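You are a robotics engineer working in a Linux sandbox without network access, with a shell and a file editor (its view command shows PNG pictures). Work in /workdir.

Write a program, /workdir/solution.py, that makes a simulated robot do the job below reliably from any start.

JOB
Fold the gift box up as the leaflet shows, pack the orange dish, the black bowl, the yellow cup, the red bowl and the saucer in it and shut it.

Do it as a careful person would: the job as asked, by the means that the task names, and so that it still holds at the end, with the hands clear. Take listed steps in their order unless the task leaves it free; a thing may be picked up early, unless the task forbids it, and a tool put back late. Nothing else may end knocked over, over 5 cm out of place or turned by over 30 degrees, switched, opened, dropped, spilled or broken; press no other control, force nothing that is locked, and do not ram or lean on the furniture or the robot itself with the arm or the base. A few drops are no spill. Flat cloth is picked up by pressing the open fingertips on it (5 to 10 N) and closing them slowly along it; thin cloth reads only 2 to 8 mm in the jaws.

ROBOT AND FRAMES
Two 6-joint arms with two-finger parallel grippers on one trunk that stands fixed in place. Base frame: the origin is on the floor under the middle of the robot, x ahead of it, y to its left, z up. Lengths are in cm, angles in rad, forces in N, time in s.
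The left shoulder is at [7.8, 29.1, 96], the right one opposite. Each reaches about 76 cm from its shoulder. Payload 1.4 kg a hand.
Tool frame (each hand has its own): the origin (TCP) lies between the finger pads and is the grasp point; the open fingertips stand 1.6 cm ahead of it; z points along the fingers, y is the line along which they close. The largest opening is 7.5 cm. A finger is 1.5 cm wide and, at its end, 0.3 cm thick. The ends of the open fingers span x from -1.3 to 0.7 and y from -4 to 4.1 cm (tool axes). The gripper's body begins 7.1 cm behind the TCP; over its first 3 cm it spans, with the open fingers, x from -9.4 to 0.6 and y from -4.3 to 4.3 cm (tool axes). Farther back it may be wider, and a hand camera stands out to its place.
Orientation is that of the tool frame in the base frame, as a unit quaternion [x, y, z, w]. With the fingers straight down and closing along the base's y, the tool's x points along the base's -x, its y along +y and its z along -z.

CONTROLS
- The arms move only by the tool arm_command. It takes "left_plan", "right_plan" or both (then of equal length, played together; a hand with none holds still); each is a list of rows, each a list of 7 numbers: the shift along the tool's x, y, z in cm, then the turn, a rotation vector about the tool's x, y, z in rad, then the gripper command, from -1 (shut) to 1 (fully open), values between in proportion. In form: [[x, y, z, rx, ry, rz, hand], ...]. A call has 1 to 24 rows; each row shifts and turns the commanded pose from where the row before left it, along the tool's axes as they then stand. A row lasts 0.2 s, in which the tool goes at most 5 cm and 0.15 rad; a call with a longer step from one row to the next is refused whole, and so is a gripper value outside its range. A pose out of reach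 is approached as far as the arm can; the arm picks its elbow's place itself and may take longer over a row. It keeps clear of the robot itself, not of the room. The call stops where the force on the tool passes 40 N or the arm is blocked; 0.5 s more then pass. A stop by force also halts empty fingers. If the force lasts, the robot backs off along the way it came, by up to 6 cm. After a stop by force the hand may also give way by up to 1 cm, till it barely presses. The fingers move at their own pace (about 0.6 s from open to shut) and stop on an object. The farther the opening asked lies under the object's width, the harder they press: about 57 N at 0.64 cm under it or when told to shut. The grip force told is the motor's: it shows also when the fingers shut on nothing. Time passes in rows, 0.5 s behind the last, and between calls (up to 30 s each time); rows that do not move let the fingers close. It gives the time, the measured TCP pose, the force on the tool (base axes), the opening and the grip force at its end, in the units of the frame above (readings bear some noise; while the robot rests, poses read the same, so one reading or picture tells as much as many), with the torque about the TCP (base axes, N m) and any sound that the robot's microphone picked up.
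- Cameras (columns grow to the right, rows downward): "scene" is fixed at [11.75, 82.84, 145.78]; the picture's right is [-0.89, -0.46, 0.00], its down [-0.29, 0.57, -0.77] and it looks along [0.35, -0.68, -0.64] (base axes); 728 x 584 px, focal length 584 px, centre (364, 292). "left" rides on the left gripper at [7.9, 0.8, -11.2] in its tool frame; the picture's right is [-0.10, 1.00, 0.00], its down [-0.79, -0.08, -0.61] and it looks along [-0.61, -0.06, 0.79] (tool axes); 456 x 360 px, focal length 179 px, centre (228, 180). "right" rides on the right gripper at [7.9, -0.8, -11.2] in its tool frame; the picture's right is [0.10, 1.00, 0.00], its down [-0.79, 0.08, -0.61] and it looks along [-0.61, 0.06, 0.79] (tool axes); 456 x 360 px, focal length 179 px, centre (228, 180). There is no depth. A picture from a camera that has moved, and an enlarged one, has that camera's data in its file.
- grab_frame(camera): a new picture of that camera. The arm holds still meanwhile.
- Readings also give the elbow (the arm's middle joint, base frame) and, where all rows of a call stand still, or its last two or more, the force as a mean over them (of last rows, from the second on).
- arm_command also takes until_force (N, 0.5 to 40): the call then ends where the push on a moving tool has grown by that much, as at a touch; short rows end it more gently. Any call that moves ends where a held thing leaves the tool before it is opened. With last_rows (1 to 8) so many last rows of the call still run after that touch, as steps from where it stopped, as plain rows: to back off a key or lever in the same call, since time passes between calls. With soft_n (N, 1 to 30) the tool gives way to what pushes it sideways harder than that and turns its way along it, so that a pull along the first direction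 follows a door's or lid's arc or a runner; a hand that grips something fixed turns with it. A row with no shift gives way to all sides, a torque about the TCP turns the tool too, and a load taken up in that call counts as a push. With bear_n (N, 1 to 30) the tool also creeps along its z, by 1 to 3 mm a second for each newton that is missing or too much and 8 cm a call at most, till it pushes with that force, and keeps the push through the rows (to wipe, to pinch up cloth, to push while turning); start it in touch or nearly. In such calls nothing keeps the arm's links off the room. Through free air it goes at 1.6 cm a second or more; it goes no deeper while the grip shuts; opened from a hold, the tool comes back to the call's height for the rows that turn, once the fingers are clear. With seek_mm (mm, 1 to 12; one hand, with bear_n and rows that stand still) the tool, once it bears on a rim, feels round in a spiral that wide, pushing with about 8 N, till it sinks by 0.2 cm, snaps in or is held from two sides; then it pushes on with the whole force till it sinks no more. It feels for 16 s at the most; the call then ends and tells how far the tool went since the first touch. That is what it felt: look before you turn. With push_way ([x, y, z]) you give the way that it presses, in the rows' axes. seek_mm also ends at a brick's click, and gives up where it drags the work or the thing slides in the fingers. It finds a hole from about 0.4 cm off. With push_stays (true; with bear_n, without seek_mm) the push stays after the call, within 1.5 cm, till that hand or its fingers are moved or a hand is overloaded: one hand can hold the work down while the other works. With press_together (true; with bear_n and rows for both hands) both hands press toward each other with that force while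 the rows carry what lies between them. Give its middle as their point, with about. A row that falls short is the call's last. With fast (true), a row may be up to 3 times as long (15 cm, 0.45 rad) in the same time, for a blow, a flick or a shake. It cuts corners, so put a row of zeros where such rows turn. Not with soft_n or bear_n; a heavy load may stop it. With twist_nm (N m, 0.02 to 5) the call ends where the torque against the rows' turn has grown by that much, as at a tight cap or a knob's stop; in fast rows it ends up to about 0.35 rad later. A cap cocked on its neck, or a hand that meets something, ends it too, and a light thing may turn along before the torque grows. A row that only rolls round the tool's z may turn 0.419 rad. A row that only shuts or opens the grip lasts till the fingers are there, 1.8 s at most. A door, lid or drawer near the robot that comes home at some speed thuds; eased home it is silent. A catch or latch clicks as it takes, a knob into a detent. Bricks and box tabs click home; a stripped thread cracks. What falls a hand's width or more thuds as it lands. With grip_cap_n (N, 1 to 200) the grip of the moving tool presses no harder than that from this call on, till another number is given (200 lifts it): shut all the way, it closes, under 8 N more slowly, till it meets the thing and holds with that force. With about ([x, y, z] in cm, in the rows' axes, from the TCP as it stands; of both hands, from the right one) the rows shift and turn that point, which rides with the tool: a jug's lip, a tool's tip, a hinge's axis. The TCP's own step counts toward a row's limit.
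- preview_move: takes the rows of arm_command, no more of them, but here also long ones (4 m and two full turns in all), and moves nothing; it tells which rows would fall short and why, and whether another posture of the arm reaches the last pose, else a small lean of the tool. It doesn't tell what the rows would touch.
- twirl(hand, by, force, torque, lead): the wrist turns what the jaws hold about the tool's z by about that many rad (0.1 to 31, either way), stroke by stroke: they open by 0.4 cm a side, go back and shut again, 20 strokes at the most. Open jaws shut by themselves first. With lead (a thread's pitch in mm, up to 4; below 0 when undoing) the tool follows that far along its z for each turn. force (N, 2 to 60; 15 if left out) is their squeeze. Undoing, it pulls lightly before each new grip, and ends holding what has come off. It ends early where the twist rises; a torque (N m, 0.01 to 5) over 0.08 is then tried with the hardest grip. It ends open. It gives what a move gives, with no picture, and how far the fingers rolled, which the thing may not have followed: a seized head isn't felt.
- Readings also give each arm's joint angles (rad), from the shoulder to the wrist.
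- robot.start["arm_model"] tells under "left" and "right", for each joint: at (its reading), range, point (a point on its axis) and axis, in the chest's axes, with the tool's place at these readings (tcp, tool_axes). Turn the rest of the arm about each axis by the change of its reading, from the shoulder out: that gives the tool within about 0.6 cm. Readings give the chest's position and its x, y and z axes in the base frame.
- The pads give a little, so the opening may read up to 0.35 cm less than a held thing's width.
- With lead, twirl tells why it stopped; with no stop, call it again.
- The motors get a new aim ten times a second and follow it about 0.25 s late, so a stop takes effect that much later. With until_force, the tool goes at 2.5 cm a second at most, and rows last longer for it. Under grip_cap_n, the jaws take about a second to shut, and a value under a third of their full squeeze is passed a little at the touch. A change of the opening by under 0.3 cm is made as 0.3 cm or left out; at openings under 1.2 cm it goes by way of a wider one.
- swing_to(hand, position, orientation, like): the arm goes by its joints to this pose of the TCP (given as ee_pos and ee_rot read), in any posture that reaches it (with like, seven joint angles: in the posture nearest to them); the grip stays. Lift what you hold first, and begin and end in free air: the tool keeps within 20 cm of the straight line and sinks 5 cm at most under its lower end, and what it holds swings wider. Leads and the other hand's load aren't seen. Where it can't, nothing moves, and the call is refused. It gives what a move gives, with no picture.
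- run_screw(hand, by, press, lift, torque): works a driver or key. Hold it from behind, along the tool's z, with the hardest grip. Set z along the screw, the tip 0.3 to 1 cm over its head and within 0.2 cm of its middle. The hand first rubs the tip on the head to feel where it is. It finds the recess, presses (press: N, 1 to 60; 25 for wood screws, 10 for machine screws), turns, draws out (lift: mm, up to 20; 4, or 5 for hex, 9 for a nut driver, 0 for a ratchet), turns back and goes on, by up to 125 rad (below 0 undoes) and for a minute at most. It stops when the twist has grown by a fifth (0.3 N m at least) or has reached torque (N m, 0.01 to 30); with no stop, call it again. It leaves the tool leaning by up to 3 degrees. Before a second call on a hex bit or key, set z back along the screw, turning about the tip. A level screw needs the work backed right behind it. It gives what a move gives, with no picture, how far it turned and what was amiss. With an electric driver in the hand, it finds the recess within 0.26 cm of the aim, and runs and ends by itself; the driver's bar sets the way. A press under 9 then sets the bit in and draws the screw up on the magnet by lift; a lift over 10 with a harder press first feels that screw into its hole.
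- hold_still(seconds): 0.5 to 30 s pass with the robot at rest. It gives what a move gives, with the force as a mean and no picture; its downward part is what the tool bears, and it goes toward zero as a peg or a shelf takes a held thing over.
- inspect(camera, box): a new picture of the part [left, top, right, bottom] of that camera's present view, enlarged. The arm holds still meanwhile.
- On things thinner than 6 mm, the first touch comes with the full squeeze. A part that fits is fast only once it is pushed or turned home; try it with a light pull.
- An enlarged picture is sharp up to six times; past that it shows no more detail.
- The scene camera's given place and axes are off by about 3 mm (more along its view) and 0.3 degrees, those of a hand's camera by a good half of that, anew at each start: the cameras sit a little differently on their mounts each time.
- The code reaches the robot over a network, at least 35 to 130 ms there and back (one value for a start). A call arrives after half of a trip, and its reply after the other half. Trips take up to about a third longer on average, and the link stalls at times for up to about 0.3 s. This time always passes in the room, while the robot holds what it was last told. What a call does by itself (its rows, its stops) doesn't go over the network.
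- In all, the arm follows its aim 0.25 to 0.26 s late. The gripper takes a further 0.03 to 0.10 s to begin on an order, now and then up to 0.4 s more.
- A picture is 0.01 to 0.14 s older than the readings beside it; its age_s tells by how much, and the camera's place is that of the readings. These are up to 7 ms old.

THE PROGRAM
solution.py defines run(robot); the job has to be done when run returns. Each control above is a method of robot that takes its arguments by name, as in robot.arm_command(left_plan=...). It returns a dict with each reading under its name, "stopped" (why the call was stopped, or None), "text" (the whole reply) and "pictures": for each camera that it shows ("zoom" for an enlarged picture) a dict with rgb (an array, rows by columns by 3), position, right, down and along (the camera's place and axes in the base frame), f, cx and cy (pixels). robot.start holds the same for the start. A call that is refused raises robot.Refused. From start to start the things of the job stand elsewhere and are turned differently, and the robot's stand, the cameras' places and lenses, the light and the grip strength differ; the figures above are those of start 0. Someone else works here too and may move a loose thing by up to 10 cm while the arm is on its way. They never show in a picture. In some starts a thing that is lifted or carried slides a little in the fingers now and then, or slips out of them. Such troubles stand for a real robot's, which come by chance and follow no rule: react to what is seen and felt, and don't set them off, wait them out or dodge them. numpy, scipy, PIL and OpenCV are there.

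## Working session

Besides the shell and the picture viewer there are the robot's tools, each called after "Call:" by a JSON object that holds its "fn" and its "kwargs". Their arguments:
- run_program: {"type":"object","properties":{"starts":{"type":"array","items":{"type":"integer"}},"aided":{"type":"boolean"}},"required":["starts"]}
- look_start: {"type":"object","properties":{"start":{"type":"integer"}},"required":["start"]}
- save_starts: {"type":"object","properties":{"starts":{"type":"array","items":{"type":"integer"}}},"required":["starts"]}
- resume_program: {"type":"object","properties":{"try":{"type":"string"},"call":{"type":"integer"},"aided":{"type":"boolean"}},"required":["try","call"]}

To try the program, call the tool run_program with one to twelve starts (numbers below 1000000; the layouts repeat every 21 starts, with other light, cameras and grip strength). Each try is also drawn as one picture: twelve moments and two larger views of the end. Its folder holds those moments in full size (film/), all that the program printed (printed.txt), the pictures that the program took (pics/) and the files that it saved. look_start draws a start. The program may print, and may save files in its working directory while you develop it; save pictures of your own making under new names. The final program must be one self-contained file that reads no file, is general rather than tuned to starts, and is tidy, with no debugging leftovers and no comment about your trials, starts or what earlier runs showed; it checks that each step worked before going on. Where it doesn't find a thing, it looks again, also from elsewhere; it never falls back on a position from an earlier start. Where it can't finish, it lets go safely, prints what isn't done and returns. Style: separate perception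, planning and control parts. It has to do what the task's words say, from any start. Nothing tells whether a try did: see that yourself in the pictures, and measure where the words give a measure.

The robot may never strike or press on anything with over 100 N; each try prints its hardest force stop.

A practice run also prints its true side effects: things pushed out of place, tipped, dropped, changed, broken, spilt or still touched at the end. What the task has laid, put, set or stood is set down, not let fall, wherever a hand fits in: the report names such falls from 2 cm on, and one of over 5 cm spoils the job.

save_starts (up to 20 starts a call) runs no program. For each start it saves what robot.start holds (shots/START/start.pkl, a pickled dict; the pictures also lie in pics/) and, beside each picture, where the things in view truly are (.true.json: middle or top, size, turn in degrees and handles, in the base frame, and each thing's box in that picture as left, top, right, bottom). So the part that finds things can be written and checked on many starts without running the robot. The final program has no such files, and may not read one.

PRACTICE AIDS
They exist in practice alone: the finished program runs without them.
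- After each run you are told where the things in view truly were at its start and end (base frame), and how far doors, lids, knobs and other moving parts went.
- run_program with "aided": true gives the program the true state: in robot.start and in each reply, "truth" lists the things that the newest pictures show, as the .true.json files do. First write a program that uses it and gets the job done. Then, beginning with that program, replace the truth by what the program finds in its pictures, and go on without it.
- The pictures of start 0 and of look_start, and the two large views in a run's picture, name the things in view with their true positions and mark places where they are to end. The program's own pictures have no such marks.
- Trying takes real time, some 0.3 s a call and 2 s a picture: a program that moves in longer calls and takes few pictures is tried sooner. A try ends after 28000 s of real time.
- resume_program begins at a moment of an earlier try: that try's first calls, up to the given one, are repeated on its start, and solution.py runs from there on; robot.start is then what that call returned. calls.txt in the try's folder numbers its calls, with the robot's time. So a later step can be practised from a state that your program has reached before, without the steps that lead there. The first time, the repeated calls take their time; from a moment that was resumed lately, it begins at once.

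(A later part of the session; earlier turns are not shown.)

```bash
cd /workdir; sed -n 1,480p src/f_job.py
```

```text
# ======================================================================================
# Control: moving about and looking
# ======================================================================================

class Motion:
    """Moves that all tasks are made of."""

    def __init__(self, robot):
        self.rig, self.room = Rig(robot), Room()
        self.planner, self.arms, self.belief = Planner(self.room), self.rig.arms, self.rig.belief

    @property
    def box(self):
        return self.belief.box

    def balls(self, hand):
        return arm_balls(hand, self.arms[hand].posture(), self.arms[hand].opening)

    def clearance(self, hand, opening, held=None):
        return self.planner.clearance(hand, opening, self.box, self.balls(OTHER[hand]), held)

    def travel(self, hand, goal, held=None):
        """Takes a hand through free air to a goal; the jaws stay as they are if they hold a dish."""
        route = self.planner.route(hand, self.arms[hand].posture(), nearest_posture(hand, goal.tcp, goal.rot),
                                   self.clearance(hand, goal.opening, held))
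        self.rig.move({hand: [step.but(opening=None if held else goal.opening) for step in route]},
                      16 if held else 22, free=True)

    def rest(self, hand):
        goal = Goal(vec(27, 44 * HANDS[hand], TABLE + 24), DOWN, TIP, FULL_OPENING)
        if np.linalg.norm(self.arms[hand].point() - goal.point) > 5:
            self.travel(hand, goal)

    def lift(self, hand, height, opening=0.0):
        """Takes the load off a hand, opens it slowly and raises it."""
        arm = self.arms[hand]
        goal = unloaded(arm.goal).but(point=arm.point(arm.goal.at))
        path = [goal] + [goal.but(opening=part * opening) for part in (0.5, 0.7, 0.85, 1, 1) if opening]
        self.insist(hand, path + [path[-1].but(height * UP)], 10, free=True)

    def insist(self, hand, path, speed, against=None, **options):
        """Follows a path under load, while a hand that holds the box takes up half of the sideways push.

        Jaws that close round a turning panel may be taken for a lost grip; the path then goes on.
        """
        arm = self.arms[hand]
        for stops in itertools.count():
            goals = {hand: path}
            if against:
                goals[OTHER[hand]] = [against.but(force=against.force - goal.force * vec(0.5, 0.5, 0)) for goal in path]
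            try:
                return self.rig.move(goals, speed, **options)
            except Setback as setback:
                if "left the tool" not in str(setback) or stops == 4:
                    raise
            misses = [np.linalg.norm(arm.point(goal.at) - goal.point) for goal in path]
            path = path[min(int(np.argmin(misses)) + 1, len(path) - 1):]

    def pursue(self, hand, path, ways, offset=NO_FORCE, against=None):
        """Follows a path at an offset, which grows till the tool is at the end along some base axes; returns it."""
        arm, end = self.arms[hand], path[-1]
        for _ in range(3):
            self.insist(hand, [goal.but(offset) for goal in path], 5, against, dwell=1, grip_cap_n=200)
            lag = (end.point - arm.point(end.at)) * ways
            offset, path = np.clip(offset + lag, -3.5, 3.5), [end]
            if np.linalg.norm(lag) < 0.5:
                break
        return offset

    def land(self, hand, goal):
        """Brings a hand down on a spot, anew if friction in its joints has put it aside, and then loads it."""
        arm, offset = self.arms[hand], np.zeros(3)
        for _ in range(3):
            self.rig.settle(hand, unloaded(goal).but(offset + UP), 0.2, 8)
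            self.insist(hand, [unloaded(goal).but(offset), goal.but(offset, force=0.2 * goal.force, moment=0.2 * goal.moment)],
                        4, dwell=1)
            miss = (arm.point(goal.at) - goal.point) * vec(1, 1, 0)
            if np.linalg.norm(miss) < 0.35:
                break
            offset -= 0.8 * miss
        self.insist(hand, [goal.but(offset)], 4, dwell=1)

    def clench(self, hand, goal):
        """Shuts the jaws with their full squeeze; they may stall where they were in touch before."""
        arm = self.arms[hand]
        for _ in range(3):
            self.insist(hand, [goal.but(opening=0.0)], 4, dwell=4, grip_cap_n=200)
            if arm.squeeze > 35:
                break
            self.insist(hand, [goal.but(opening=arm.opening + 1.4)], 4, dwell=3)

    def wait(self, seconds):
        self.rig.call("hold_still", seconds=seconds)

    def let_go_of_all(self):
        """Frees both hands from whatever they touch, the less loaded one first."""
        for arm in sorted(self.arms.values(), key=lambda arm: arm.goal.force[2], reverse=True):
            for back, up in ((4, 4), (0, 6), (2, 0)):
                here = Goal(arm.point(), arm.pose()[1])
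                if here.point[2] > TABLE + 22:
                    break
                try:
                    openings = np.minimum(arm.opening + vec(0.2, 0.5, 0.8, 1.2, 1.6), FULL_OPENING)
                    path = [here] + [here.but(opening=opening) for opening in openings] + [here.backed(back)]
                    self.insist(arm.hand, path + [path[-1].but(up * UP)], 6, free=True)
                    break
                except Setback as setback:
                    print(f"backing off: {setback}")


class Looking(Motion):
    """Keeps the beliefs about the box, the room and the dishes up to date."""

    SIGHTS = [(48, -38), (48, 38), (30, -25), (30, 25), (64, -25), (64, 25), (35, -52), (35, 52), (45, -5), (45, 5)]

    def picture(self, camera):
        return self.rig.scene_close_up(self.box.point((0, 6, 0)), 30) if camera == "scene" else self.rig.view(camera)

    def look(self, hand, guesses=()):
        """Takes pictures until one shows the box, with the hand's own camera first; returns those taken, if one did."""
        views = []
        for camera in (hand, "scene", OTHER[hand]):
            views.append(self.picture(camera))
            if self.belief.update(views[-1], guesses):
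                return views
        for view in views:
            if self.belief.find_again(view):
                self.belief.update(self.picture(hand))
                return views
        return None

    def go_to_see(self, hand, target, bearing=0.0):
        """Takes a hand to where its camera sees a point; returns whether there is such a place."""
        self.rest(OTHER[hand])
        goal = self.planner.lookout(hand, target, bearing, self.clearance(hand, FULL_OPENING))
        if goal:
            self.travel(hand, goal)
        return goal is not None

    def review(self, hand, names, guesses=()):
        """Looks, from elsewhere if need be, until the box's place and some of its creases are known."""
        def known():
            return seen and not set(names) & (set(self.belief.unsure()) | self.belief.unseen)

        def open_guesses():
            return guesses if self.belief.unseen else ()

        self.belief.unseen = set(names)
        if guesses:
            self.belief.expect_angles(*guesses[0])
        seen = self.look(hand, guesses)
        if seen and not known():
            self.belief.update(self.picture("scene"), open_guesses())
        for hand, bearing in itertools.product((hand, OTHER[hand]), (0, 45 * DEG, -45 * DEG)):
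            if known():
                return
            target = np.mean([self.box.hinge(name)[0] for name in names] + [self.box.point((0, 0, 0))], 0)
            if self.go_to_see(hand, target, bearing):
                seen = self.look(hand, open_guesses()) or seen
        if not seen:
            raise Setback("the box isn't as expected")

    def survey(self):
        """Finds the box, the table and the leaflet, from the first pictures and, where they don't do, from others."""
        views = [self.rig.view(camera, self.rig.robot.start["pictures"][camera]) for camera in ("scene", *HANDS)]
        views = [view for view in views if self.belief.update(view)]
        for hand, aside in itertools.product(HANDS, (8, -8, 0)):
            if len(views) >= 2:
                break
            arm = self.arms[hand]
            self.rig.move({hand: [Goal(vec(28, (22 + aside) * HANDS[hand], TABLE + 27), DOWN, TIP, arm.grip)]}, 15, free=True)
            views += [view for view in map(self.rig.view, ("scene", hand)) if self.belief.update(view)]
        self.room.survey(views, self.box)
        if self.room.outline is None:
            raise Failed("the box isn't to be seen")
        self.room.note(self.room.sightings(views, DISHES), 0.62)

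    def lost_dishes(self):
        return [name for name in DISHES if name not in self.room.dishes and name not in self.belief.contents]

    def seek_dishes(self):
        """Looks in the box and all over the table for the dishes whose places aren't known, less choosy as it goes."""
        sights, best = [self.box.place[:2]] * self.belief.locked + self.SIGHTS, {}
        for count, (bearing, (x, y)) in enumerate(itertools.product((0, 45 * DEG, -45 * DEG), sights)):
            hand = "left" if y > 0 else "right"
            if self.lost_dishes() and self.go_to_see(hand, vec(x, y, TABLE), bearing):
                views = [self.rig.view(hand), self.rig.view("scene")]
                self.belief.update(views[0])
                best = {name: max(sighting, best.get(name, sighting))
                        for name, sighting in self.room.sightings(views, self.lost_dishes()).items()}
                self.room.note(best, max(0.3, 0.75 - 0.04 * count))
        for name in self.lost_dishes():
            raise Failed(f"the {name} isn't to be seen")

    def confirm(self, hand, planned, names=()):
        """Looks once more before the hand sets to work: things may have been moved while it was on its way."""
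        dishes, views = dict(self.room.dishes), self.look(hand)
        if not views:
            raise Setback("the box isn't as expected")
        if (np.linalg.norm((self.box.place - planned.place) * vec(1, 1, 12)) > 2.5
                or any(abs(self.box.fold(name) - planned.fold(name)) > 12 * DEG for name in names)):
            raise Changed("the box isn't as planned")
        near = [name for name in dishes if np.linalg.norm(dishes[name] - self.box.point((0, 6, 0))) < 35]
        self.room.note(self.room.sightings(views[:1], near), 0.68)
        for name in near:
            if np.linalg.norm(self.room.dishes[name] - dishes[name]) > 4:
                raise Changed(f"the {name} isn't where it was")


# ======================================================================================
# Control: folding
# ======================================================================================

class Folding(Looking):
    """One method for each kind of task on the box."""

    def get_ready(self, task, height):
        """Brings the hands into place for a task; returns the working hand and its style."""
        planned, hand, style = self.box, task.way.hand, task.way.style
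        if task.holder:
            holder, above = OTHER[hand], task.holding.ready(task.holding.goals(planned, task.holder.style)[0], 5)
            if not balls_gap(arm_balls(holder, nearest_posture(holder, above.tcp, above.rot)), self.balls(hand)) > 7:
                self.rest(hand)
            self.travel(holder, above)
            self.confirm(holder, planned)
            self.hold(task.holding, task.holder)
        else:
            self.rest(OTHER[hand])
        self.travel(hand, task.ready(task.goals(self.box, style)[0], height))
        self.confirm(hand, planned, {task.name} & set(PANELS))
        return hand, style

    def hold(self, holding, way):
        goal = holding.goals(self.box, way.style)[0]
        self.rig.settle(way.hand, holding.ready(goal, holding.hover), 0.4)
        self.insist(way.hand, [unloaded(goal)] * 3 + [goal], 5, grip_cap_n=200)

    def expect(self, name, angle, spread, slide):
        """A panel has been let go at about an angle, and the box may have slid."""
        self.belief.expect(name, angle, spread)
        self.belief.loosen_place(slide)

    def drag(self, task):
        hand, _ = self.get_ready(task, 5)
        self.hold(task, task.way)
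        holds = {way.hand: (holding, way.style) for holding, way in ((task, task.way), (task.holding, task.holder)) if way}
        boxes = [self.box.placed(*place) for place in path_between(self.box.place, task.path[-1])]
        paths = {}
        for each, (holding, style) in holds.items():
            goals = [holding.goals(box, style)[0] for box in boxes]
            pull = TABLE_FRICTION * holding.press * unit((goals[-1].point - self.arms[each].point()) * vec(1, 1, 0))
            paths[each] = [goal.but(force=goal.force + pull) for goal in goals]
        try:
            self.rig.move(paths, 7, dwell=1)
            misses = {each: (path[-1].point - self.arms[each].point()) * vec(1, 1, 0) for each, path in paths.items()}
            self.rig.move({each: [paths[each][-1].but(miss)] for each, miss in misses.items()}, 7, dwell=1)
        finally:
            self.belief.slid(min(boxes, key=lambda box: np.linalg.norm(
                task.goals(box, task.way.style)[0].point - self.arms[hand].point())).place)
        for each, (holding, _) in holds.items():
            self.lift(each, 8, holding.opening)
        self.review(hand, [])

    def prise(self, task):
        hand, style = self.get_ready(task, 4)
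        arm, crease = self.arms[hand], task.section(self.box, style)
        self.land(hand, task.landing(crease, task.GAP))
        taken, squeezing = task.landing(crease, 0.0), crease.length - 1.2
        self.insist(hand, [taken.but(opening=squeezing)], 4, dwell=6, grip_cap_n=task.squeeze)
        foot = max(0.0, task.FOOT + arm.opening + 0.15 - taken.opening)
        first = crease.pinch(crease.rest, foot, task.press, task.thrust)
        error = (arm.point(first.at) - first.point) * vec(1, 1, 0)

        def rolled(begin, end, step):
            return [crease.pinch(angle, foot, task.press, task.thrust).but(error, opening=squeezing)
                    for angle in (begin, *steps(begin, end, step))]

        angle, peak = crease.rest, crease.rest + crease.roll
        while arm.squeeze > 1.5 and angle < peak:
            begin, angle = angle, min(angle + task.ROLL / 2 + DEG, peak)
            self.insist(hand, rolled(begin, angle, 1.5 * DEG), 4)
        if arm.squeeze > 1.5:
            self.wait(4)
        crease.rest = rest = max(crease.rest, kept_angle(angle))
        path = rolled(angle, rest + 5 * DEG, 4 * DEG)
        path += [path[-1].but(opening=min(arm.opening + gap, FULL_OPENING), force=-8 * UP) for gap in (0.0, 0.4, 0.8, 1.4)]
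        self.insist(hand, path + [unloaded(path[-1]), unloaded(path[-1]).but(4 * UP)], 6)
        self.expect(task.name, 0.8 * rest, 10 * DEG, 0.4)
        self.review(hand, [task.name])

    def bend(self, task):
        hand, style = self.get_ready(task, 4.5)
        crease = task.section(self.box, style)
        bite = task.bite(crease)
        self.rig.settle(hand, crease.fork(crease.rest, bite, 0, 0.7, 0.7), speed=8)
        self.insist(hand, [crease.fork(crease.rest, bite, task.PRESS)], 4, dwell=2, grip_cap_n=200)
        self.insist(hand, [crease.fork(angle, bite, task.PRESS) for angle in steps(crease.rest, task.peak, 5 * DEG)], 5)
        self.wait(5)
        crease.rest = rest = max(crease.rest, kept_angle(task.peak))
        path = [crease.fork(angle, bite, 4) for angle in steps(task.peak, rest, 6 * DEG)]
        path += [crease.fork(rest, bite, 0, gap / 2, gap) for gap in steps(0, 1.6, 0.25)]
        self.insist(hand, path + [path[-1].but((bite + 3) * UP)], 7)
        self.expect(task.name, rest, 10 * DEG, 1.0)
        self.review(hand, [task.name])

    def flatten(self, task):
        hand, style = self.get_ready(task, 5)
        crease = task.section(self.box, style)
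        foot = task.foot(crease)
        landing = task.goal(crease, foot, crease.rest, 0.6)
        self.rig.settle(hand, unloaded(landing).but(UP), 0.2, 8)
        self.insist(hand, [unloaded(landing), landing], 4, dwell=1)
        self.insist(hand, task.stroke(crease, foot), 1.5, grip_cap_n=200, dwell=1)
        self.wait(6)
        crease.rest = max(crease.rest, task.kept)
        path = task.stroke(crease, foot)[::-1] + [task.goal(crease, foot, crease.rest, 1.0)]
        self.insist(hand, path + [unloaded(path[-1]), unloaded(path[-1]).backed(5).but(UP)], 6)
        self.expect(task.name, crease.rest, 8 * DEG, 1.2)
        for child in NAMES:
            if PANELS[child].parent == task.name:
                self.belief.loosen(child, 3 * DEG)
        self.review(hand, [task.name])

    def swing(self, task):
        hand, style = self.get_ready(task, 5)
        box, crease = self.box, task.section(self.box, style)
        self.rig.settle(hand, task.astride(crease, 3.2), 0.3, 8)
        taken, rest = crease.rest + task.AHEAD, max(crease.rest, task.kept)
        path = [task.astride(crease, 1.4), task.turning(box, style, taken).but(opening=0.6)]
        path += [task.turning(box, style, angle) for angle in (taken, *steps(taken, task.peak, 7 * DEG))]
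        self.pursue(hand, path, vec(1, 1, 0))
        self.wait(4)
        box = box.folded(task.name, rest)
        path = [task.turning(box, style, angle) for angle in steps(task.peak, rest, 7 * DEG)]
        path += [unloaded(path[-1]).but(opening=opening) for opening in steps(0.3, 2.7, 0.6)]
        self.insist(hand, path + [path[-1].but(6 * UP)], 8)
        self.lift(OTHER[hand], 6)
        self.expect(task.name, rest, 10 * DEG, 0.3)
        self.belief.loosen(PANELS[task.name].parent, 2 * DEG)
        self.review(hand, [task.name])

    def review_front(self, hand, *guesses):
        """Tells which of some shapes, each three angles and their spread in degrees, the front wall has taken."""
        self.belief.loosen_place(0.4)
        guesses = [(with_front(self.box, *guess[:3]), dict.fromkeys(FRONT, guess[3] * DEG)) for guess in guesses]
        self.review(hand, FRONT[:1], () if self.belief.locked else guesses)

    def raise_front(self, task):
        hand, style = self.get_ready(task, 4)
        holder, box = self.arms[OTHER[hand]].goal, self.box
        self.rig.settle(hand, unloaded(task.goals(box, style)[0]), 0.4, 8)
        first, *_, last = task.angles(box)
        path = [task.goal(box, style, angle) for angle in (first, *steps(first, last, 4 * DEG))]
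        self.insist(hand, path, 6, holder, grip_cap_n=200)
        self.wait(4)
        path = [unloaded(task.goal(box, style, angle)) for angle in steps(last, 70 * DEG, 6 * DEG)]
        self.insist(hand, path + [path[-1].backed(6)], 8, holder)
        self.lift(OTHER[hand], 8)
        self.review_front(hand, (50, 5, 22, 6), (*task.rest(box), 6))

    def break_top(self, task):
        hand, style = self.get_ready(task, 9)
        arm, holder, box = self.arms[hand], self.arms[OTHER[hand]].goal, self.box
        astride, (tilt, front), moment = task.astride(box, style, 2.4), task.stages(box)[0], task.MOMENT
        self.rig.move({hand: [task.ready(astride, 8), task.ready(astride, 4)]}, 8, free=True)
        self.rig.settle(hand, astride.backed(1.5), 0.15, 8)
        self.insist(hand, [astride], 4, dwell=1)
        self.clench(hand, task.goal(box, style, tilt, front, 0.0))
        if arm.opening < 0.1:
            raise Setback("the jaws have missed the inner wall")
        front, at_peak = task.front_at(box, arm.point(arm.goal.at)), 0
        for _ in range(12):
            tilt = min(tilt + 15 * DEG * (front < 45 * DEG), task.TILT)
            aim = max(task.FRONT, front - 15 * DEG)
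            self.insist(hand, [task.goal(box, style, tilt, aim, moment)], 5, holder, dwell=1)
            front = task.front_at(box, arm.point(arm.goal.at))
            moment = float(np.clip(moment + 0.8 * (front - aim) / DEG, 15, 90))
            at_peak += tilt == task.TILT
            if at_peak == 3 or front > SQUARE:
                break
        self.wait(5)
        path = [task.astride(task.outcome(box), style, opening) for opening in steps(-0.5, 2.6, 0.5).clip(0)]
        self.insist(hand, path + [path[-1].backed(7)], 7, holder)
        self.lift(OTHER[hand], 8)
        self.review_front(hand, (32, 54, 12, 6), (45, 4, 22, 6))

    def tuck(self, task):
        hand, style = self.get_ready(task, 5)
        holder, box = self.arms[OTHER[hand]].goal, self.box
        self.rig.settle(hand, unloaded(task.goals(box, style)[0]), 0.4, 8)
        first, offset = task.angles(box)[0], NO_FORCE
        for begin, end in itertools.pairwise([first] + [mark for mark in task.MARKS if mark > first]):
            path = [task.goal(box, style, angle) for angle in (begin, *steps(begin, end, 4 * DEG))]
            offset = self.pursue(hand, path, UP, offset, holder)
        self.insist(hand, [path[-1].but(offset, opening=0.0)], 5, holder, dwell=4)
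        self.pinch_walls(task, box, holder)
        self.lift(OTHER[hand], 8)
        self.review_front(hand, *task.RESULTS)

    def pinch_again(self, task):
        hand, style = self.get_ready(task, 6)
        self.rig.settle(hand, task.goals(self.box, style)[0], 0.3, 8)
        self.pinch_walls(task, self.box)
        self.review_front(hand, *task.RESULTS)

    def pinch_walls(self, task, box, holder=None):
        """Pinches both walls hard at the floor, then lightly higher up, where the jaws draw the tabs down into their slots."""
        hand, style = task.way.hand, task.way.style
        path = [task.pinch(box, style, *stage) for stage in ((3.0, 1.9, 3), (2.0, 2.15, 4), (1.0, 2.4, 4))]
        self.insist(hand, path, 4, holder, dwell=2, grip_cap_n=200)
        short = np.clip((self.arms[hand].point(path[-1].at) - path[-1].point)[2], 0.0, 1.0)
        self.insist(hand, [path[-1].but(-1.5 * short * UP)], 4, holder, dwell=2)
        path = [task.pinch(box, style, 1.0 - short, width, 0) for width in (2.0, 1.5, 1.0) for _ in range(3)]
        self.insist(hand, path, 4, holder)
        self.clench(hand, path[-1])
        high = task.pinch(box, style, 2.8, 1.0, 0)
        for squeeze in (8, 12, 18, None):
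            path = [self.arms[hand].goal.but(opening=opening) for opening in steps(0.6, 2.2, 0.4)]
            self.insist(hand, path + [unloaded(path[-1]), high.but(opening=2.2)], 5, holder, dwell=1, grip_cap_n=200)
            if self.belief.locked or not squeeze:
                break
            low = task.pinch(box, style, 0.9, 1.0, squeeze + 2).but(opening=0.0)
            self.insist(hand, [high.but(opening=0.0)], 4, holder, dwell=8, grip_cap_n=squeeze)
            self.insist(hand, [high.but(opening=0.0, force=low.force / 2), low], 3, holder, dwell=3)
        self.insist(hand, [high.but(6 * UP, opening=2.6)], 7, holder)

    def seat(self, task):
        hand, style = self.get_ready(task, 4)
        goal = task.goals(self.box, style)[0]
        self.rig.settle(hand, unloaded(goal).but(UP), 0.2)
        self.insist(hand, [goal.but(force=-press * UP) for press in (4, 8, 12, 16, 20, 25) for _ in range(3)], 4)
        self.lift(hand, 6)
        if self.belief.locked:
            self.belief.expect_angles(task.outcome(self.box), dict.fromkeys(FRONT[1:], 0.5 * DEG))
        self.review_front(hand, *Tuck.RESULTS)

    def review_lid(self, hand, *guesses):
        """Tells which of some shapes, each the back wall's and the lid's angle and their spread, the lid has taken."""
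        self.belief.loosen_place(0.4)
        guesses = [(self.box.copy(**dict(zip(LID, vec(*guess[:2]) * DEG))), dict.fromkeys(LID, guess[2] * DEG))
                   for guess in guesses]
        self.review(hand, LID[1:], guesses)

    def lift_lid(self, task):
        hand, style = self.get_ready(task, 6)
        box, first = self.box, self.box.fold("back wall")
        astride = task.goal(box, style, first, 2.4)
        self.rig.move({hand: [astride.backed(4.5)]}, 8, free=True)
        self.rig.settle(hand, astride, 0.3, 8)
        self.insist(hand, [astride.but(opening=1.0), astride.but(opening=0.0)], 5, dwell=4, grip_cap_n=16)
        self.insist(hand, [task.goal(box, style, angle) for angle in steps(first, task.peak, 4 * DEG)], 7)
        self.wait(4)
        rest = 13 * DEG
        box = box.folded("back wall", rest)
        path = [unloaded(task.goal(box, style, angle)) for angle in steps(task.peak, rest, 5 * DEG)]
        path += [task.goal(box, style, rest, opening) for opening in (0.6, 1.2, 2.4)]
        self.insist(hand, path + [path[-1].backed(6)], 8)
        self.lift(OTHER[hand], 8, task.holding.opening)
        self.belief.loosen("flap", 5 * DEG)
        self.review_lid(hand, (12, 5, 6))

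    def sweep(self, task, box, first, last, speed=8):
        self.insist(task.way.hand, [task.goal(box, task.way.style, angle) for angle in steps(first, last, 3 * DEG)], speed)

    def push_lid(self, task):
        hand, style = self.get_ready(task, 5)
        box = self.box
        self.rig.settle(hand, unloaded(task.goals(box, style)[0]), 0.4, 8)
        self.sweep(task, box, task.rest(box), task.peak)
        self.wait(4)
        path = [unloaded(task.goal(box, style, angle)) for angle in steps(task.peak, 44 * DEG, 4 * DEG)]
        self.insist(hand, path + [path[-1].backed(6)], 8)
        self.lift(OTHER[hand], 8, task.holding.opening)
        self.review_lid(hand, (46, 8, 7), (box.fold("back wall") / DEG, box.fold("lid") / DEG, 6))

    def shut(self, task):
        hand, style = self.get_ready(task, 5)
        box, other, horn = self.box, OTHER[hand], task.holding
```

```bash
cd /workdir; sed -n 480,709p src/f_job.py; cat dev/dbg.py
```

```text
        box, other, horn = self.box, OTHER[hand], task.holding

        def lean(first, last, slack, press):
            return [horn.leaning(box, task.holder.style, angle, slack, press) for angle in steps(first, last, 6 * DEG)]

        def bear(angle, press):
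            """Returns whether the lid has come down to the angle."""
            goal = task.goal(box, style, angle)
            self.insist(hand, [goal.but(force=-press * UP)], 4, dwell=2)
            return self.arms[hand].point()[2] < goal.point[2] + 0.1

        self.rig.settle(hand, unloaded(task.goals(box, style)[0]), 0.4, 8)
        self.sweep(task, box, task.rest(box), task.UPRIGHT)
        self.insist(other, lean(0, 0, 0.35, 0) + lean(0, horn.WIDE, 0.35, 0) + lean(horn.WIDE, horn.WIDE, 0, 3), 5)
        self.sweep(task, box, task.UPRIGHT, task.LANDED, 6)
        bear(task.LANDED, 2)
        self.insist(other, lean(horn.WIDE, horn.STEEP, 0.1, 2), 3, dwell=1)
        for angle in steps(task.LANDED, task.GUIDED, 4.5 * DEG):
            bear(angle, 3)
        guided = any(bear(task.GUIDED, press) for press in (4, 6, 8, 10, 12))
        if not guided:
            self.lift(hand, 15)
        path = lean(horn.STEEP, 45 * DEG, 0.4, 0)
        self.insist(other, path + [path[-1].backed(2), path[-1].backed(9)], 5)
        if guided:
            for press in (5, 9):
                bear(task.peak, press)
            self.wait(4)
            self.lift(hand, 15)
        self.wait(8)
        self.review_lid(hand, *Shut.RESULTS)

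    def press_lid(self, task):
        hand, style = self.get_ready(task, 6)
        goal = task.goals(self.box, style)[0]
        self.insist(hand, [unloaded(goal), goal], 4, dwell=2)
        self.wait(8)
        self.lift(hand, 15)
        self.wait(8)
        self.review_lid(hand, *Shut.RESULTS)


# ======================================================================================
# Control: the dishes
# ======================================================================================

class Packing(Looking):
    GRIP = 20.0

    def spot_dish(self, hand, name, around, half):
        """Where the hand's camera sees a dish on the level of a point near it; None if it doesn't."""
        view = self.rig.view(hand)
        score, centre = self.room.sighting(view, colour_kinds(view), DISHES[name], around, (half, half))
        return vec(*centre) if score > 0.2 + 0.02 * half else None

    def take(self, task):
        """Grips a dish, after feeling the table beside it; returns the goal at which it does."""
        name, hand, (_, heading, *grip) = task.name, task.taken.hand, task.taken.style
        arm, planned, heading = self.arms[hand], self.room.dishes[name], heading + self.box.yaw
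        taking = task.taking(self.box, planned)
        self.rest(OTHER[hand])
        self.travel(hand, taking.goal(planned, heading, *grip).backed(6))
        centre = self.spot_dish(hand, name, planned, 13)
        if centre is None:
            del self.room.dishes[name]
            raise Changed(f"the {name} isn't where it was")
        self.room.dishes[name] = centre
        if np.linalg.norm(centre - planned) > 3:
            raise Changed(f"the {name} isn't where it was")
        goal = taking.goal(centre, heading, *grip)
        self.rig.settle(hand, goal.backed(3), 0.2, 8)
        centre = self.spot_dish(hand, name, centre, 2)
        if centre is None:
            raise Setback(f"the {name} can't be seen from close by")
        goal = taking.goal(centre, heading, *grip)
        touch = goal.but((TABLE - lowest_tip(goal.tcp, goal.rot, goal.opening)) * UP, force=-4 * UP)
        self.insist(hand, [goal.backed(2), goal, touch], 4, dwell=1)
        centre[2] = lowest_tip(*arm.pose(), arm.opening)
        felt = self.spot_dish(hand, name, centre, 1.5)
        goal = taking.goal(centre if felt is None else felt, heading, *grip)
        self.insist(hand, [goal], 4, dwell=1)
        self.insist(hand, [goal.but(opening=0.0)], 4, dwell=6, grip_cap_n=self.GRIP)
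        return goal

    def holds(self, task):
        return task.width - 0.9 < self.arms[task.way.hand].opening < task.width + 0.5

    def set_down(self, hand, goal):
        """Lowers a held dish till it bears on what is under it, and opens the jaws slowly."""
        arm, holding = self.arms[hand], goal.but(opening=None)
        self.rig.settle(hand, holding.but(3 * UP), 0.2, 8)
        self.insist(hand, [holding.but(UP), holding, holding.but(force=-3.5 * UP)], 3, dwell=1)
        down = holding.but(point=arm.point(goal.at), force=-UP)
        path = [down.but(opening=opening) for opening in steps(arm.opening, goal.opening, 0.4) for _ in range(2)]
        self.insist(hand, path, 4, dwell=2)
        self.insist(hand, [unloaded(path[-1]).but(height * UP) for height in (0, 2.5, 7)], 5, free=True)

    def bring(self, task, taken):
        """Takes a dish from the goal at which it was gripped to the task's spot."""
        hand, name, style = task.way.hand, task.name, task.way.style
        arm = self.arms[hand]

        def check_grip():
            if not self.holds(task):
                raise Setback(f"the {name} isn't in the hand")

        check_grip()
        self.rig.move({hand: [taken.but(7 * UP, opening=None)]}, 8, free=True)
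        check_grip()
        self.travel(hand, task.goals(self.box, style)[1], name)
        check_grip()
        if isinstance(task, Pack):
            view = self.rig.view(hand)
            view.hide(arm.point(TIP - UP) + (DISHES[name].points - UP) * 1.3, 0.3)
            if not (self.belief.update(view, (), 0.55) or self.belief.update(self.picture("scene"))):
                raise Setback("the box isn't as expected")
        self.set_down(hand, task.goals(self.box, style)[0])

    def transfer(self, task):
        """Moves a dish, or puts it back if it can't be brought to its spot; then looks where it stands."""
        hand, name, taken = task.way.hand, task.name, self.take(task)
        try:
            self.bring(task, taken)
        except Setback:
            if self.holds(task) and self.arms[hand].squeeze > 3:
                self.rig.move({hand: [unloaded(self.arms[hand].goal).but(5 * UP, opening=None)]}, 8, free=True)
                self.travel(hand, taken.but(7 * UP), name)
                self.set_down(hand, taken)
            raise
        finally:
            del self.room.dishes[name]
        centre = self.spot_dish(hand, name, self.box.point(task.way.style[0]), 3)
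        if centre is not None:
            self.room.dishes[name] = centre

    def count_packed(self):
        """A dish that lies in the box is packed, unless it would hinder the lid and can be taken again."""
        for name, centre in list(self.room.dishes.items()):
            spot, task = self.box.local(centre), Pack(name, self.box)
            if self.belief.locked and np.abs(spot[:2]).max() < 7.5 and (
                    task.gaps(spot[None], self.box)[0] > -0.8 or self.planner.attempts[str(task)] > 3
                    or self.planner.choose_transfer(task, self.box) == math.inf):
                self.belief.contents[name] = vec(*spot[:2], CARD)
                del self.room.dishes[name]


# ======================================================================================
# The job
# ======================================================================================

class Job(Folding, Packing):
    SKILLS = {Drag: Folding.drag, Slide: Folding.drag, Prise: Folding.prise, Bend: Folding.bend,
              Flatten: Folding.flatten, Swing: Folding.swing, Raise: Folding.raise_front, Break: Folding.break_top,
              Tuck: Folding.tuck, Pinch: Folding.pinch_again, Seat: Folding.seat, Lift: Folding.lift_lid,
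              Push: Folding.push_lid, Shut: Folding.shut, Press: Folding.press_lid,
              Park: Packing.transfer, Draw: Packing.transfer, Pack: Packing.transfer}
    SETBACKS = 6

    def __init__(self, robot):
        super().__init__(robot)
        self.doubts = None      # after a setback, the creases that may have changed

    def carry_out(self, task):
        """Makes one attempt at a task."""
        if self.planner.attempts[str(task)] >= task.tries:
            raise Failed(f"no attempt to {task} has worked")
        try:
            self.SKILLS[type(task)](self, task)
        except Changed as change:
            print(f"{task}: {change}")
            self.let_go_of_all()
        except Setback as setback:
            print(f"{task}: {setback}")
            self.doubts = [name for name in task.touched if not (self.belief.locked and name in FRONT)]
        finally:
            self.planner.note(task)

    def take_stock(self):
        self.let_go_of_all()
        self.belief.loosen_place(1.5)
        for name in self.doubts:
            self.belief.loosen(name, 15 * DEG)
        self.review(min(HANDS, key=lambda hand: np.linalg.norm(self.arms[hand].point() - self.box.point(UP))), self.doubts)
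        self.doubts = None

    def step(self):
        """Does the next task; returns whether there was one."""
        if self.doubts is not None:
            self.take_stock()
        self.seek_dishes()
        self.count_packed()
        task = self.planner.plan(self.box)
        if task:
            self.carry_out(task)
        else:
            for hand in HANDS:
                self.rest(hand)
        return task is not None

    def work(self):
        setbacks = 0
        while setbacks < self.SETBACKS:
            try:
                if not self.step():
                    return
                setbacks = 0
            except Setback as setback:
                print(setback)
                setbacks += 1
                self.doubts = list(self.doubts or []) if setbacks < 3 else [
                    name for name in NAMES[1:] if not (self.belief.locked and name in FRONT)]
        raise Failed("things aren't as expected")

    def give_up(self, reason):
        self.let_go_of_all()
        for hand in HANDS:
            with contextlib.suppress(Setback):
                self.rest(hand)
        left = dict.fromkeys(str(task) for task, _ in self.planner.remaining(self.box))
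        print(f"Stopped, as {reason}. Not done: {', '.join(left) or 'clear the hands'}.")


def run(robot):
    job = Job(robot)
    try:
        job.survey()
        job.work()
        print("The box is folded, packed and shut.")
    except (Failed, Setback) as reason:
        job.give_up(reason)

import pickle, traceback, base64, time, json, zlib, sys, types
np.set_printoptions(precision=2, suppress=True, linewidth=200)
LOG=open('log.txt','w'); DET=open('detail.txt','w')
def det(*a): print(*a,file=DET,flush=True)
def log(*a): print(*a,file=LOG,flush=True); det(*a)
D=math.degrees; RAD=math.radians
def overlay(box,view):
    z=2 if view.rgb.shape[1]<500 else 1.25
    im=cv2.resize(view.rgb,None,fx=z,fy=z,interpolation=cv2.INTER_CUBIC).copy()
    index,points,across,miss,w=match_rims(box,view,3)
    for p,m,ww in zip(view.project(points)[0],miss,w):
        cv2.circle(im,tuple(((p+.5)*z*4).astype(int).tolist()),5,(0,255,0) if ww>.2 and abs(m)<1.5*(1 if z==2 else 2) else (255,0,0),-1,cv2.LINE_AA,2)
    return im
class Spy:
    def __init__(s,robot,n): s.r=robot; s.n=n; s.start=robot.start; s.Refused=robot.Refused; s.truth={}; s.fresh={}; s.t=0; s.upd(robot.start)
    def upd(s,r):
        if r.get('truth'):
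            s.fresh={t['name']:t for t in r['truth']}; s.truth.update(s.fresh)
        s.t=r.get('t',s.t)
    def __getattr__(s,name):
        def f(**k):
            s.n+=1
            r=getattr(s.r,name)(**k); s.upd(r)
            if r.get('stopped'): (det if 'left the tool' in r['stopped'] else log)('  ',s.n,'STOP',r['stopped'][11:62])
            for l in r['text'].split('\n'):
                if any(w in l for w in('click','heard','short','thud')) and name!='preview_move': log('  ',s.n,'TXT',l.replace('out of reach, approached as far as the arm can','SHORT')[:130])
            return r
        return f
def tname(n): return 'gift box '+n.replace('near','left').replace('far','right').replace('wing','lid wing').replace('flap','lid flap')
def short(n): return 'Fw' if n=='far wing' else ''.join(w[0] for w in n.split()) if ' ' in n else n
def state_line(rig,names=None,truth=None):
    b=rig.box; T=truth or rig.robot.fresh; t=T.get('gift box'); out=[]
    for n in NAMES[1:]:
        now=T.get(tname(n),{}).get('now'); a=D(b.angles[n])
        if (names is None and abs(a)>3 and not 83<a<93) or n in (names or ()) or (now is not None and abs(now-a)>(5 if names is None else 7) and n not in('wall top','inner wall')):
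            out.append(f"{short(n)} {a:.0f}"+(f"±{D(rig.belief.spread(n)):.0f}" if rig.belief.spread(n)>.04 else '')+(f"/{now:.0f}" if now is not None else ''))
    return f"{b.x:.0f},{b.y:.0f},{D(b.yaw):.0f}"+(f"(e{math.hypot(t['centre'][0]-b.x,t['centre'][1]-b.y):.1f})"+(f" tilt{t['tilt']}" if t['tilt']>2 else '') if t else '')+' '+' '.join(out)
def show(rig,hand,goal):
    a=rig.arms[hand]; b=rig.box; at=goal.at
    det(f"   {rig.robot.n} {hand[0]} at",b.local(a.point(at)).round(1),'goal',b.local(goal.point).round(1),'drot',np.degrees(b.rot.T@rotvec_of(a.pose()[1]@goal.rot.T)).round(),'F',(b.rot.T@a.load(at)).round(),'o',a.opening,a.squeeze,rig.devs[hand].split(']')[1])
def freeze(job):
    r=job.rig.robot; job.rig.robot=None; pic=job.rig.scene_picture; job.rig.scene_picture={**pic,'rgb':np.zeros_like(pic['rgb'])}
    try: return pickle.dumps((r.n,r.truth,job))
    finally: job.rig.robot=r; job.rig.scene_picture=pic
_m=sys.modules.setdefault('sol',types.ModuleType('sol'))
for _k,_v in list(globals().items()):
    if isinstance(_v,type) and _v.__module__==Job.__module__: setattr(_m,_k,_v)
for _k,_v in vars(_m).items():
    if isinstance(_v,type): _v.__module__='sol'
def mark(job,tag=''):
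    open(f's{job.rig.robot.n}.pkl','wb').write(zlib.compress(freeze(job)))
    if tag: log('MARK',job.rig.robot.n,tag)
def tfold(rig,n): return RAD(rig.robot.truth[tname(n)]['now'])
_update=Belief.update
def update(self,view,*a,**k):
    rig=JOB.rig; before=(self.mean.copy(),self.cov.copy()); ok=_update(self,view,*a,**k); f=self.last_fit
    d={k:v for k,v in vars(view).items() if k not in('log','rgb')}
    open(f'v{rig.robot.n:04d}.pkl','wb').write(zlib.compress(pickle.dumps((before,d,cv2.imencode('.png',view.rgb)[1],rig.robot.fresh,self.mean,self.locked,self.contents))))
    det(f" {rig.robot.n} {'look' if ok else 'NOFIT'} {'scene' if view.rgb.shape[1]>500 else 'hand'} sh{f.share:.2f}/{f.matched}/{f.surprise:.0f}",state_line(rig))
    if not ok: NOFIT.append(rig.robot.n)
    cv2.imwrite(f'o{rig.robot.n:04d}.jpg',overlay(rig.box,view)[...,::-1],[1,85])
    return ok
NOFIT=[]
Belief.update=update
_spot=Packing.spot_dish
def spot(self,hand,name,around,half):
    view=self.rig.view(hand); score,centre=self.room.sighting(view,colour_kinds(view),DISHES[name],around,(half,half)); centre=vec(*centre); t=self.rig.robot.fresh.get(name)
    det(f' {self.rig.robot.n} spot {name} {score:.2f}',centre.round(1),t and (t['centre'],t.get('tilt')))
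    im=cv2.resize(view.rgb,None,fx=2,fy=2,interpolation=cv2.INTER_CUBIC)
    for p in view.project(centre+DISHES[name].points)[0]: cv2.circle(im,tuple(((p+.5)*8).astype(int).tolist()),5,(0,255,0),-1,cv2.LINE_AA,2)
    cv2.imwrite(f'o{self.rig.robot.n:04d}.jpg',im[...,::-1],[1,85])
    return centre if score>0.2+0.02*half else None
Packing.spot_dish=spot
_move=Rig.move
def move(self,goals,speed=10.0,free=False,**k):
    _move(self,goals,speed,free,**k)
    if not free:
        for h in goals: show(self,h,goals[h][-1])
Rig.move=move
_play=Rig.play
def play(self,plans,**k):
    n0=self.robot.n; ends={h:self.arms[h].aim_pose for h in plans}
    def dev(h,pose): a=self.arms[h]; return f"{h[0]} dev {(pose[0]-a.read_pose[0]).round(1)} {np.linalg.norm(pose[0]-a.read_pose[0]):.1f} {np.linalg.norm(rotvec_of(pose[1]@a.read_pose[1].T)):.2f} W{np.linalg.norm(a.wrench[:3]):.0f}"
    try: _play(self,plans,**k)
    except Setback as e:
        if 'stopped in row' in str(e) and 'left the' not in str(e):
            row=int(str(e).split()[3])+24*(self.robot.n-n0-1)
            for h,rows in plans.items():
                t,R=ends[h]
                for r in rows[row:][::-1]: R=R@turn(r[3:6]).T; t=t-R@vec(*r[:3])
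                log('     ',dev(h,(t,R)),row,len(rows))
        raise
    self.devs={h:dev(h,ends[h]) for h in plans}
Rig.play=play
def print(*a,**k):
    import builtins
    builtins.print(*a,**k) if k else (det if 'stopped in' in str(a[0]) else log)('  !',*a)
_carry_out=Job.carry_out
def carry_out(self,task):
    r=self.rig.robot; mark(self); w=task.way; n,t=r.n,r.t; NOFIT.clear()
    head=f"{n} {type(task).__name__} {short(task.name)} {w.hand[0]}({','.join(f'{x:.1f}' for x in w.style if np.ndim(x)==0)})"
    det('##',head,task.holder and task.holder.style)
    try: _carry_out(self,task)
    finally:
        extra=''
        if task.name in DISHES:
            c=self.room.dishes.get(task.name); T=r.truth.get(task.name)
            extra=f" at {None if c is None else self.box.local(c).round(1)} want {np.round(w.style[0][:2],1)}"+(f" true {self.box.local(T['centre']).round(1)} tilt {T.get('tilt')}" if T else '')
        if isinstance(task,(Drag,Slide)): extra=f"want {(task.path[-1]*vec(1,1,57.3)).round()} yaw/{r.fresh.get('gift box',{}).get('yaw')}"
        names=FRONT if isinstance(task,(Raise,Break,Seat)) else ['back wall','lid'] if isinstance(task,(Lift,Push,Press)) else [task.name]
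        log(head,f'{r.t-t:.0f}s',state_line(self.rig,names),extra,f'nofit{sorted(set(NOFIT))}' if NOFIT else '')
Job.carry_out=carry_out
def peek(job,tag,hand,names=('front wall','wall top','inner wall'),cams=('scene',)):
    f={}
    for c in (*cams,hand): job.rig.call('grab_frame',camera=c); f.update(job.rig.robot.fresh)
    a=job.arms[hand]; b=job.box; t=f.get('gift box',{})
    log(f"  {job.rig.robot.n} t{job.rig.robot.t:.0f} {tag}",' '.join(f"{short(n)} {f[tname(n)]['now']:.0f}" for n in names if tname(n) in f),t.get('centre'),t.get('yaw'),t.get('tilt'),f"S{a.squeeze:.0f} o{a.opening:.2f}",b.local(a.point(a.goal.at)).round(1),b.local(a.goal.point).round(1),(b.rot.T@a.load(a.goal.at)).round())
def main(job): job.work()
def run(robot):
    global JOB
    t0=time.time()
    try:
        if STATE:
            n,truth,JOB=min((pickle.loads(zlib.decompress(base64.b64decode(x))) for x in ([STATE] if isinstance(STATE,str) else STATE)),key=lambda m:sum(np.abs(a.read_pose[0]-robot.start[h+'_ee_pos']).sum() for h,a in m[2].arms.items())); JOB.rig.robot=Spy(robot,n); JOB.rig.robot.truth=truth
        else:
            JOB=Job(Spy(robot,0)); JOB.survey(); log('begin',state_line(JOB.rig),list(JOB.room.dishes))
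        main(JOB)
    except Exception: log(traceback.format_exc()[-500:])
    log(f'end {JOB.rig.robot.n} t{JOB.rig.robot.t:.0f} wall {time.time()-t0:.0f}')
_learn=Arm.learn_sag
def learn(self):
    lag=self.aim-self.q-JOINT_SLACK*self.heading
    if abs(lag).max()>0.04: det(f'  {JOB.rig.robot.n} RESYNC' if abs(lag).max()>=0.05 else f'  {JOB.rig.robot.n} bigsag',self.hand[0],(lag*1000).round())
    _learn(self)
Arm.learn_sag=learn
```

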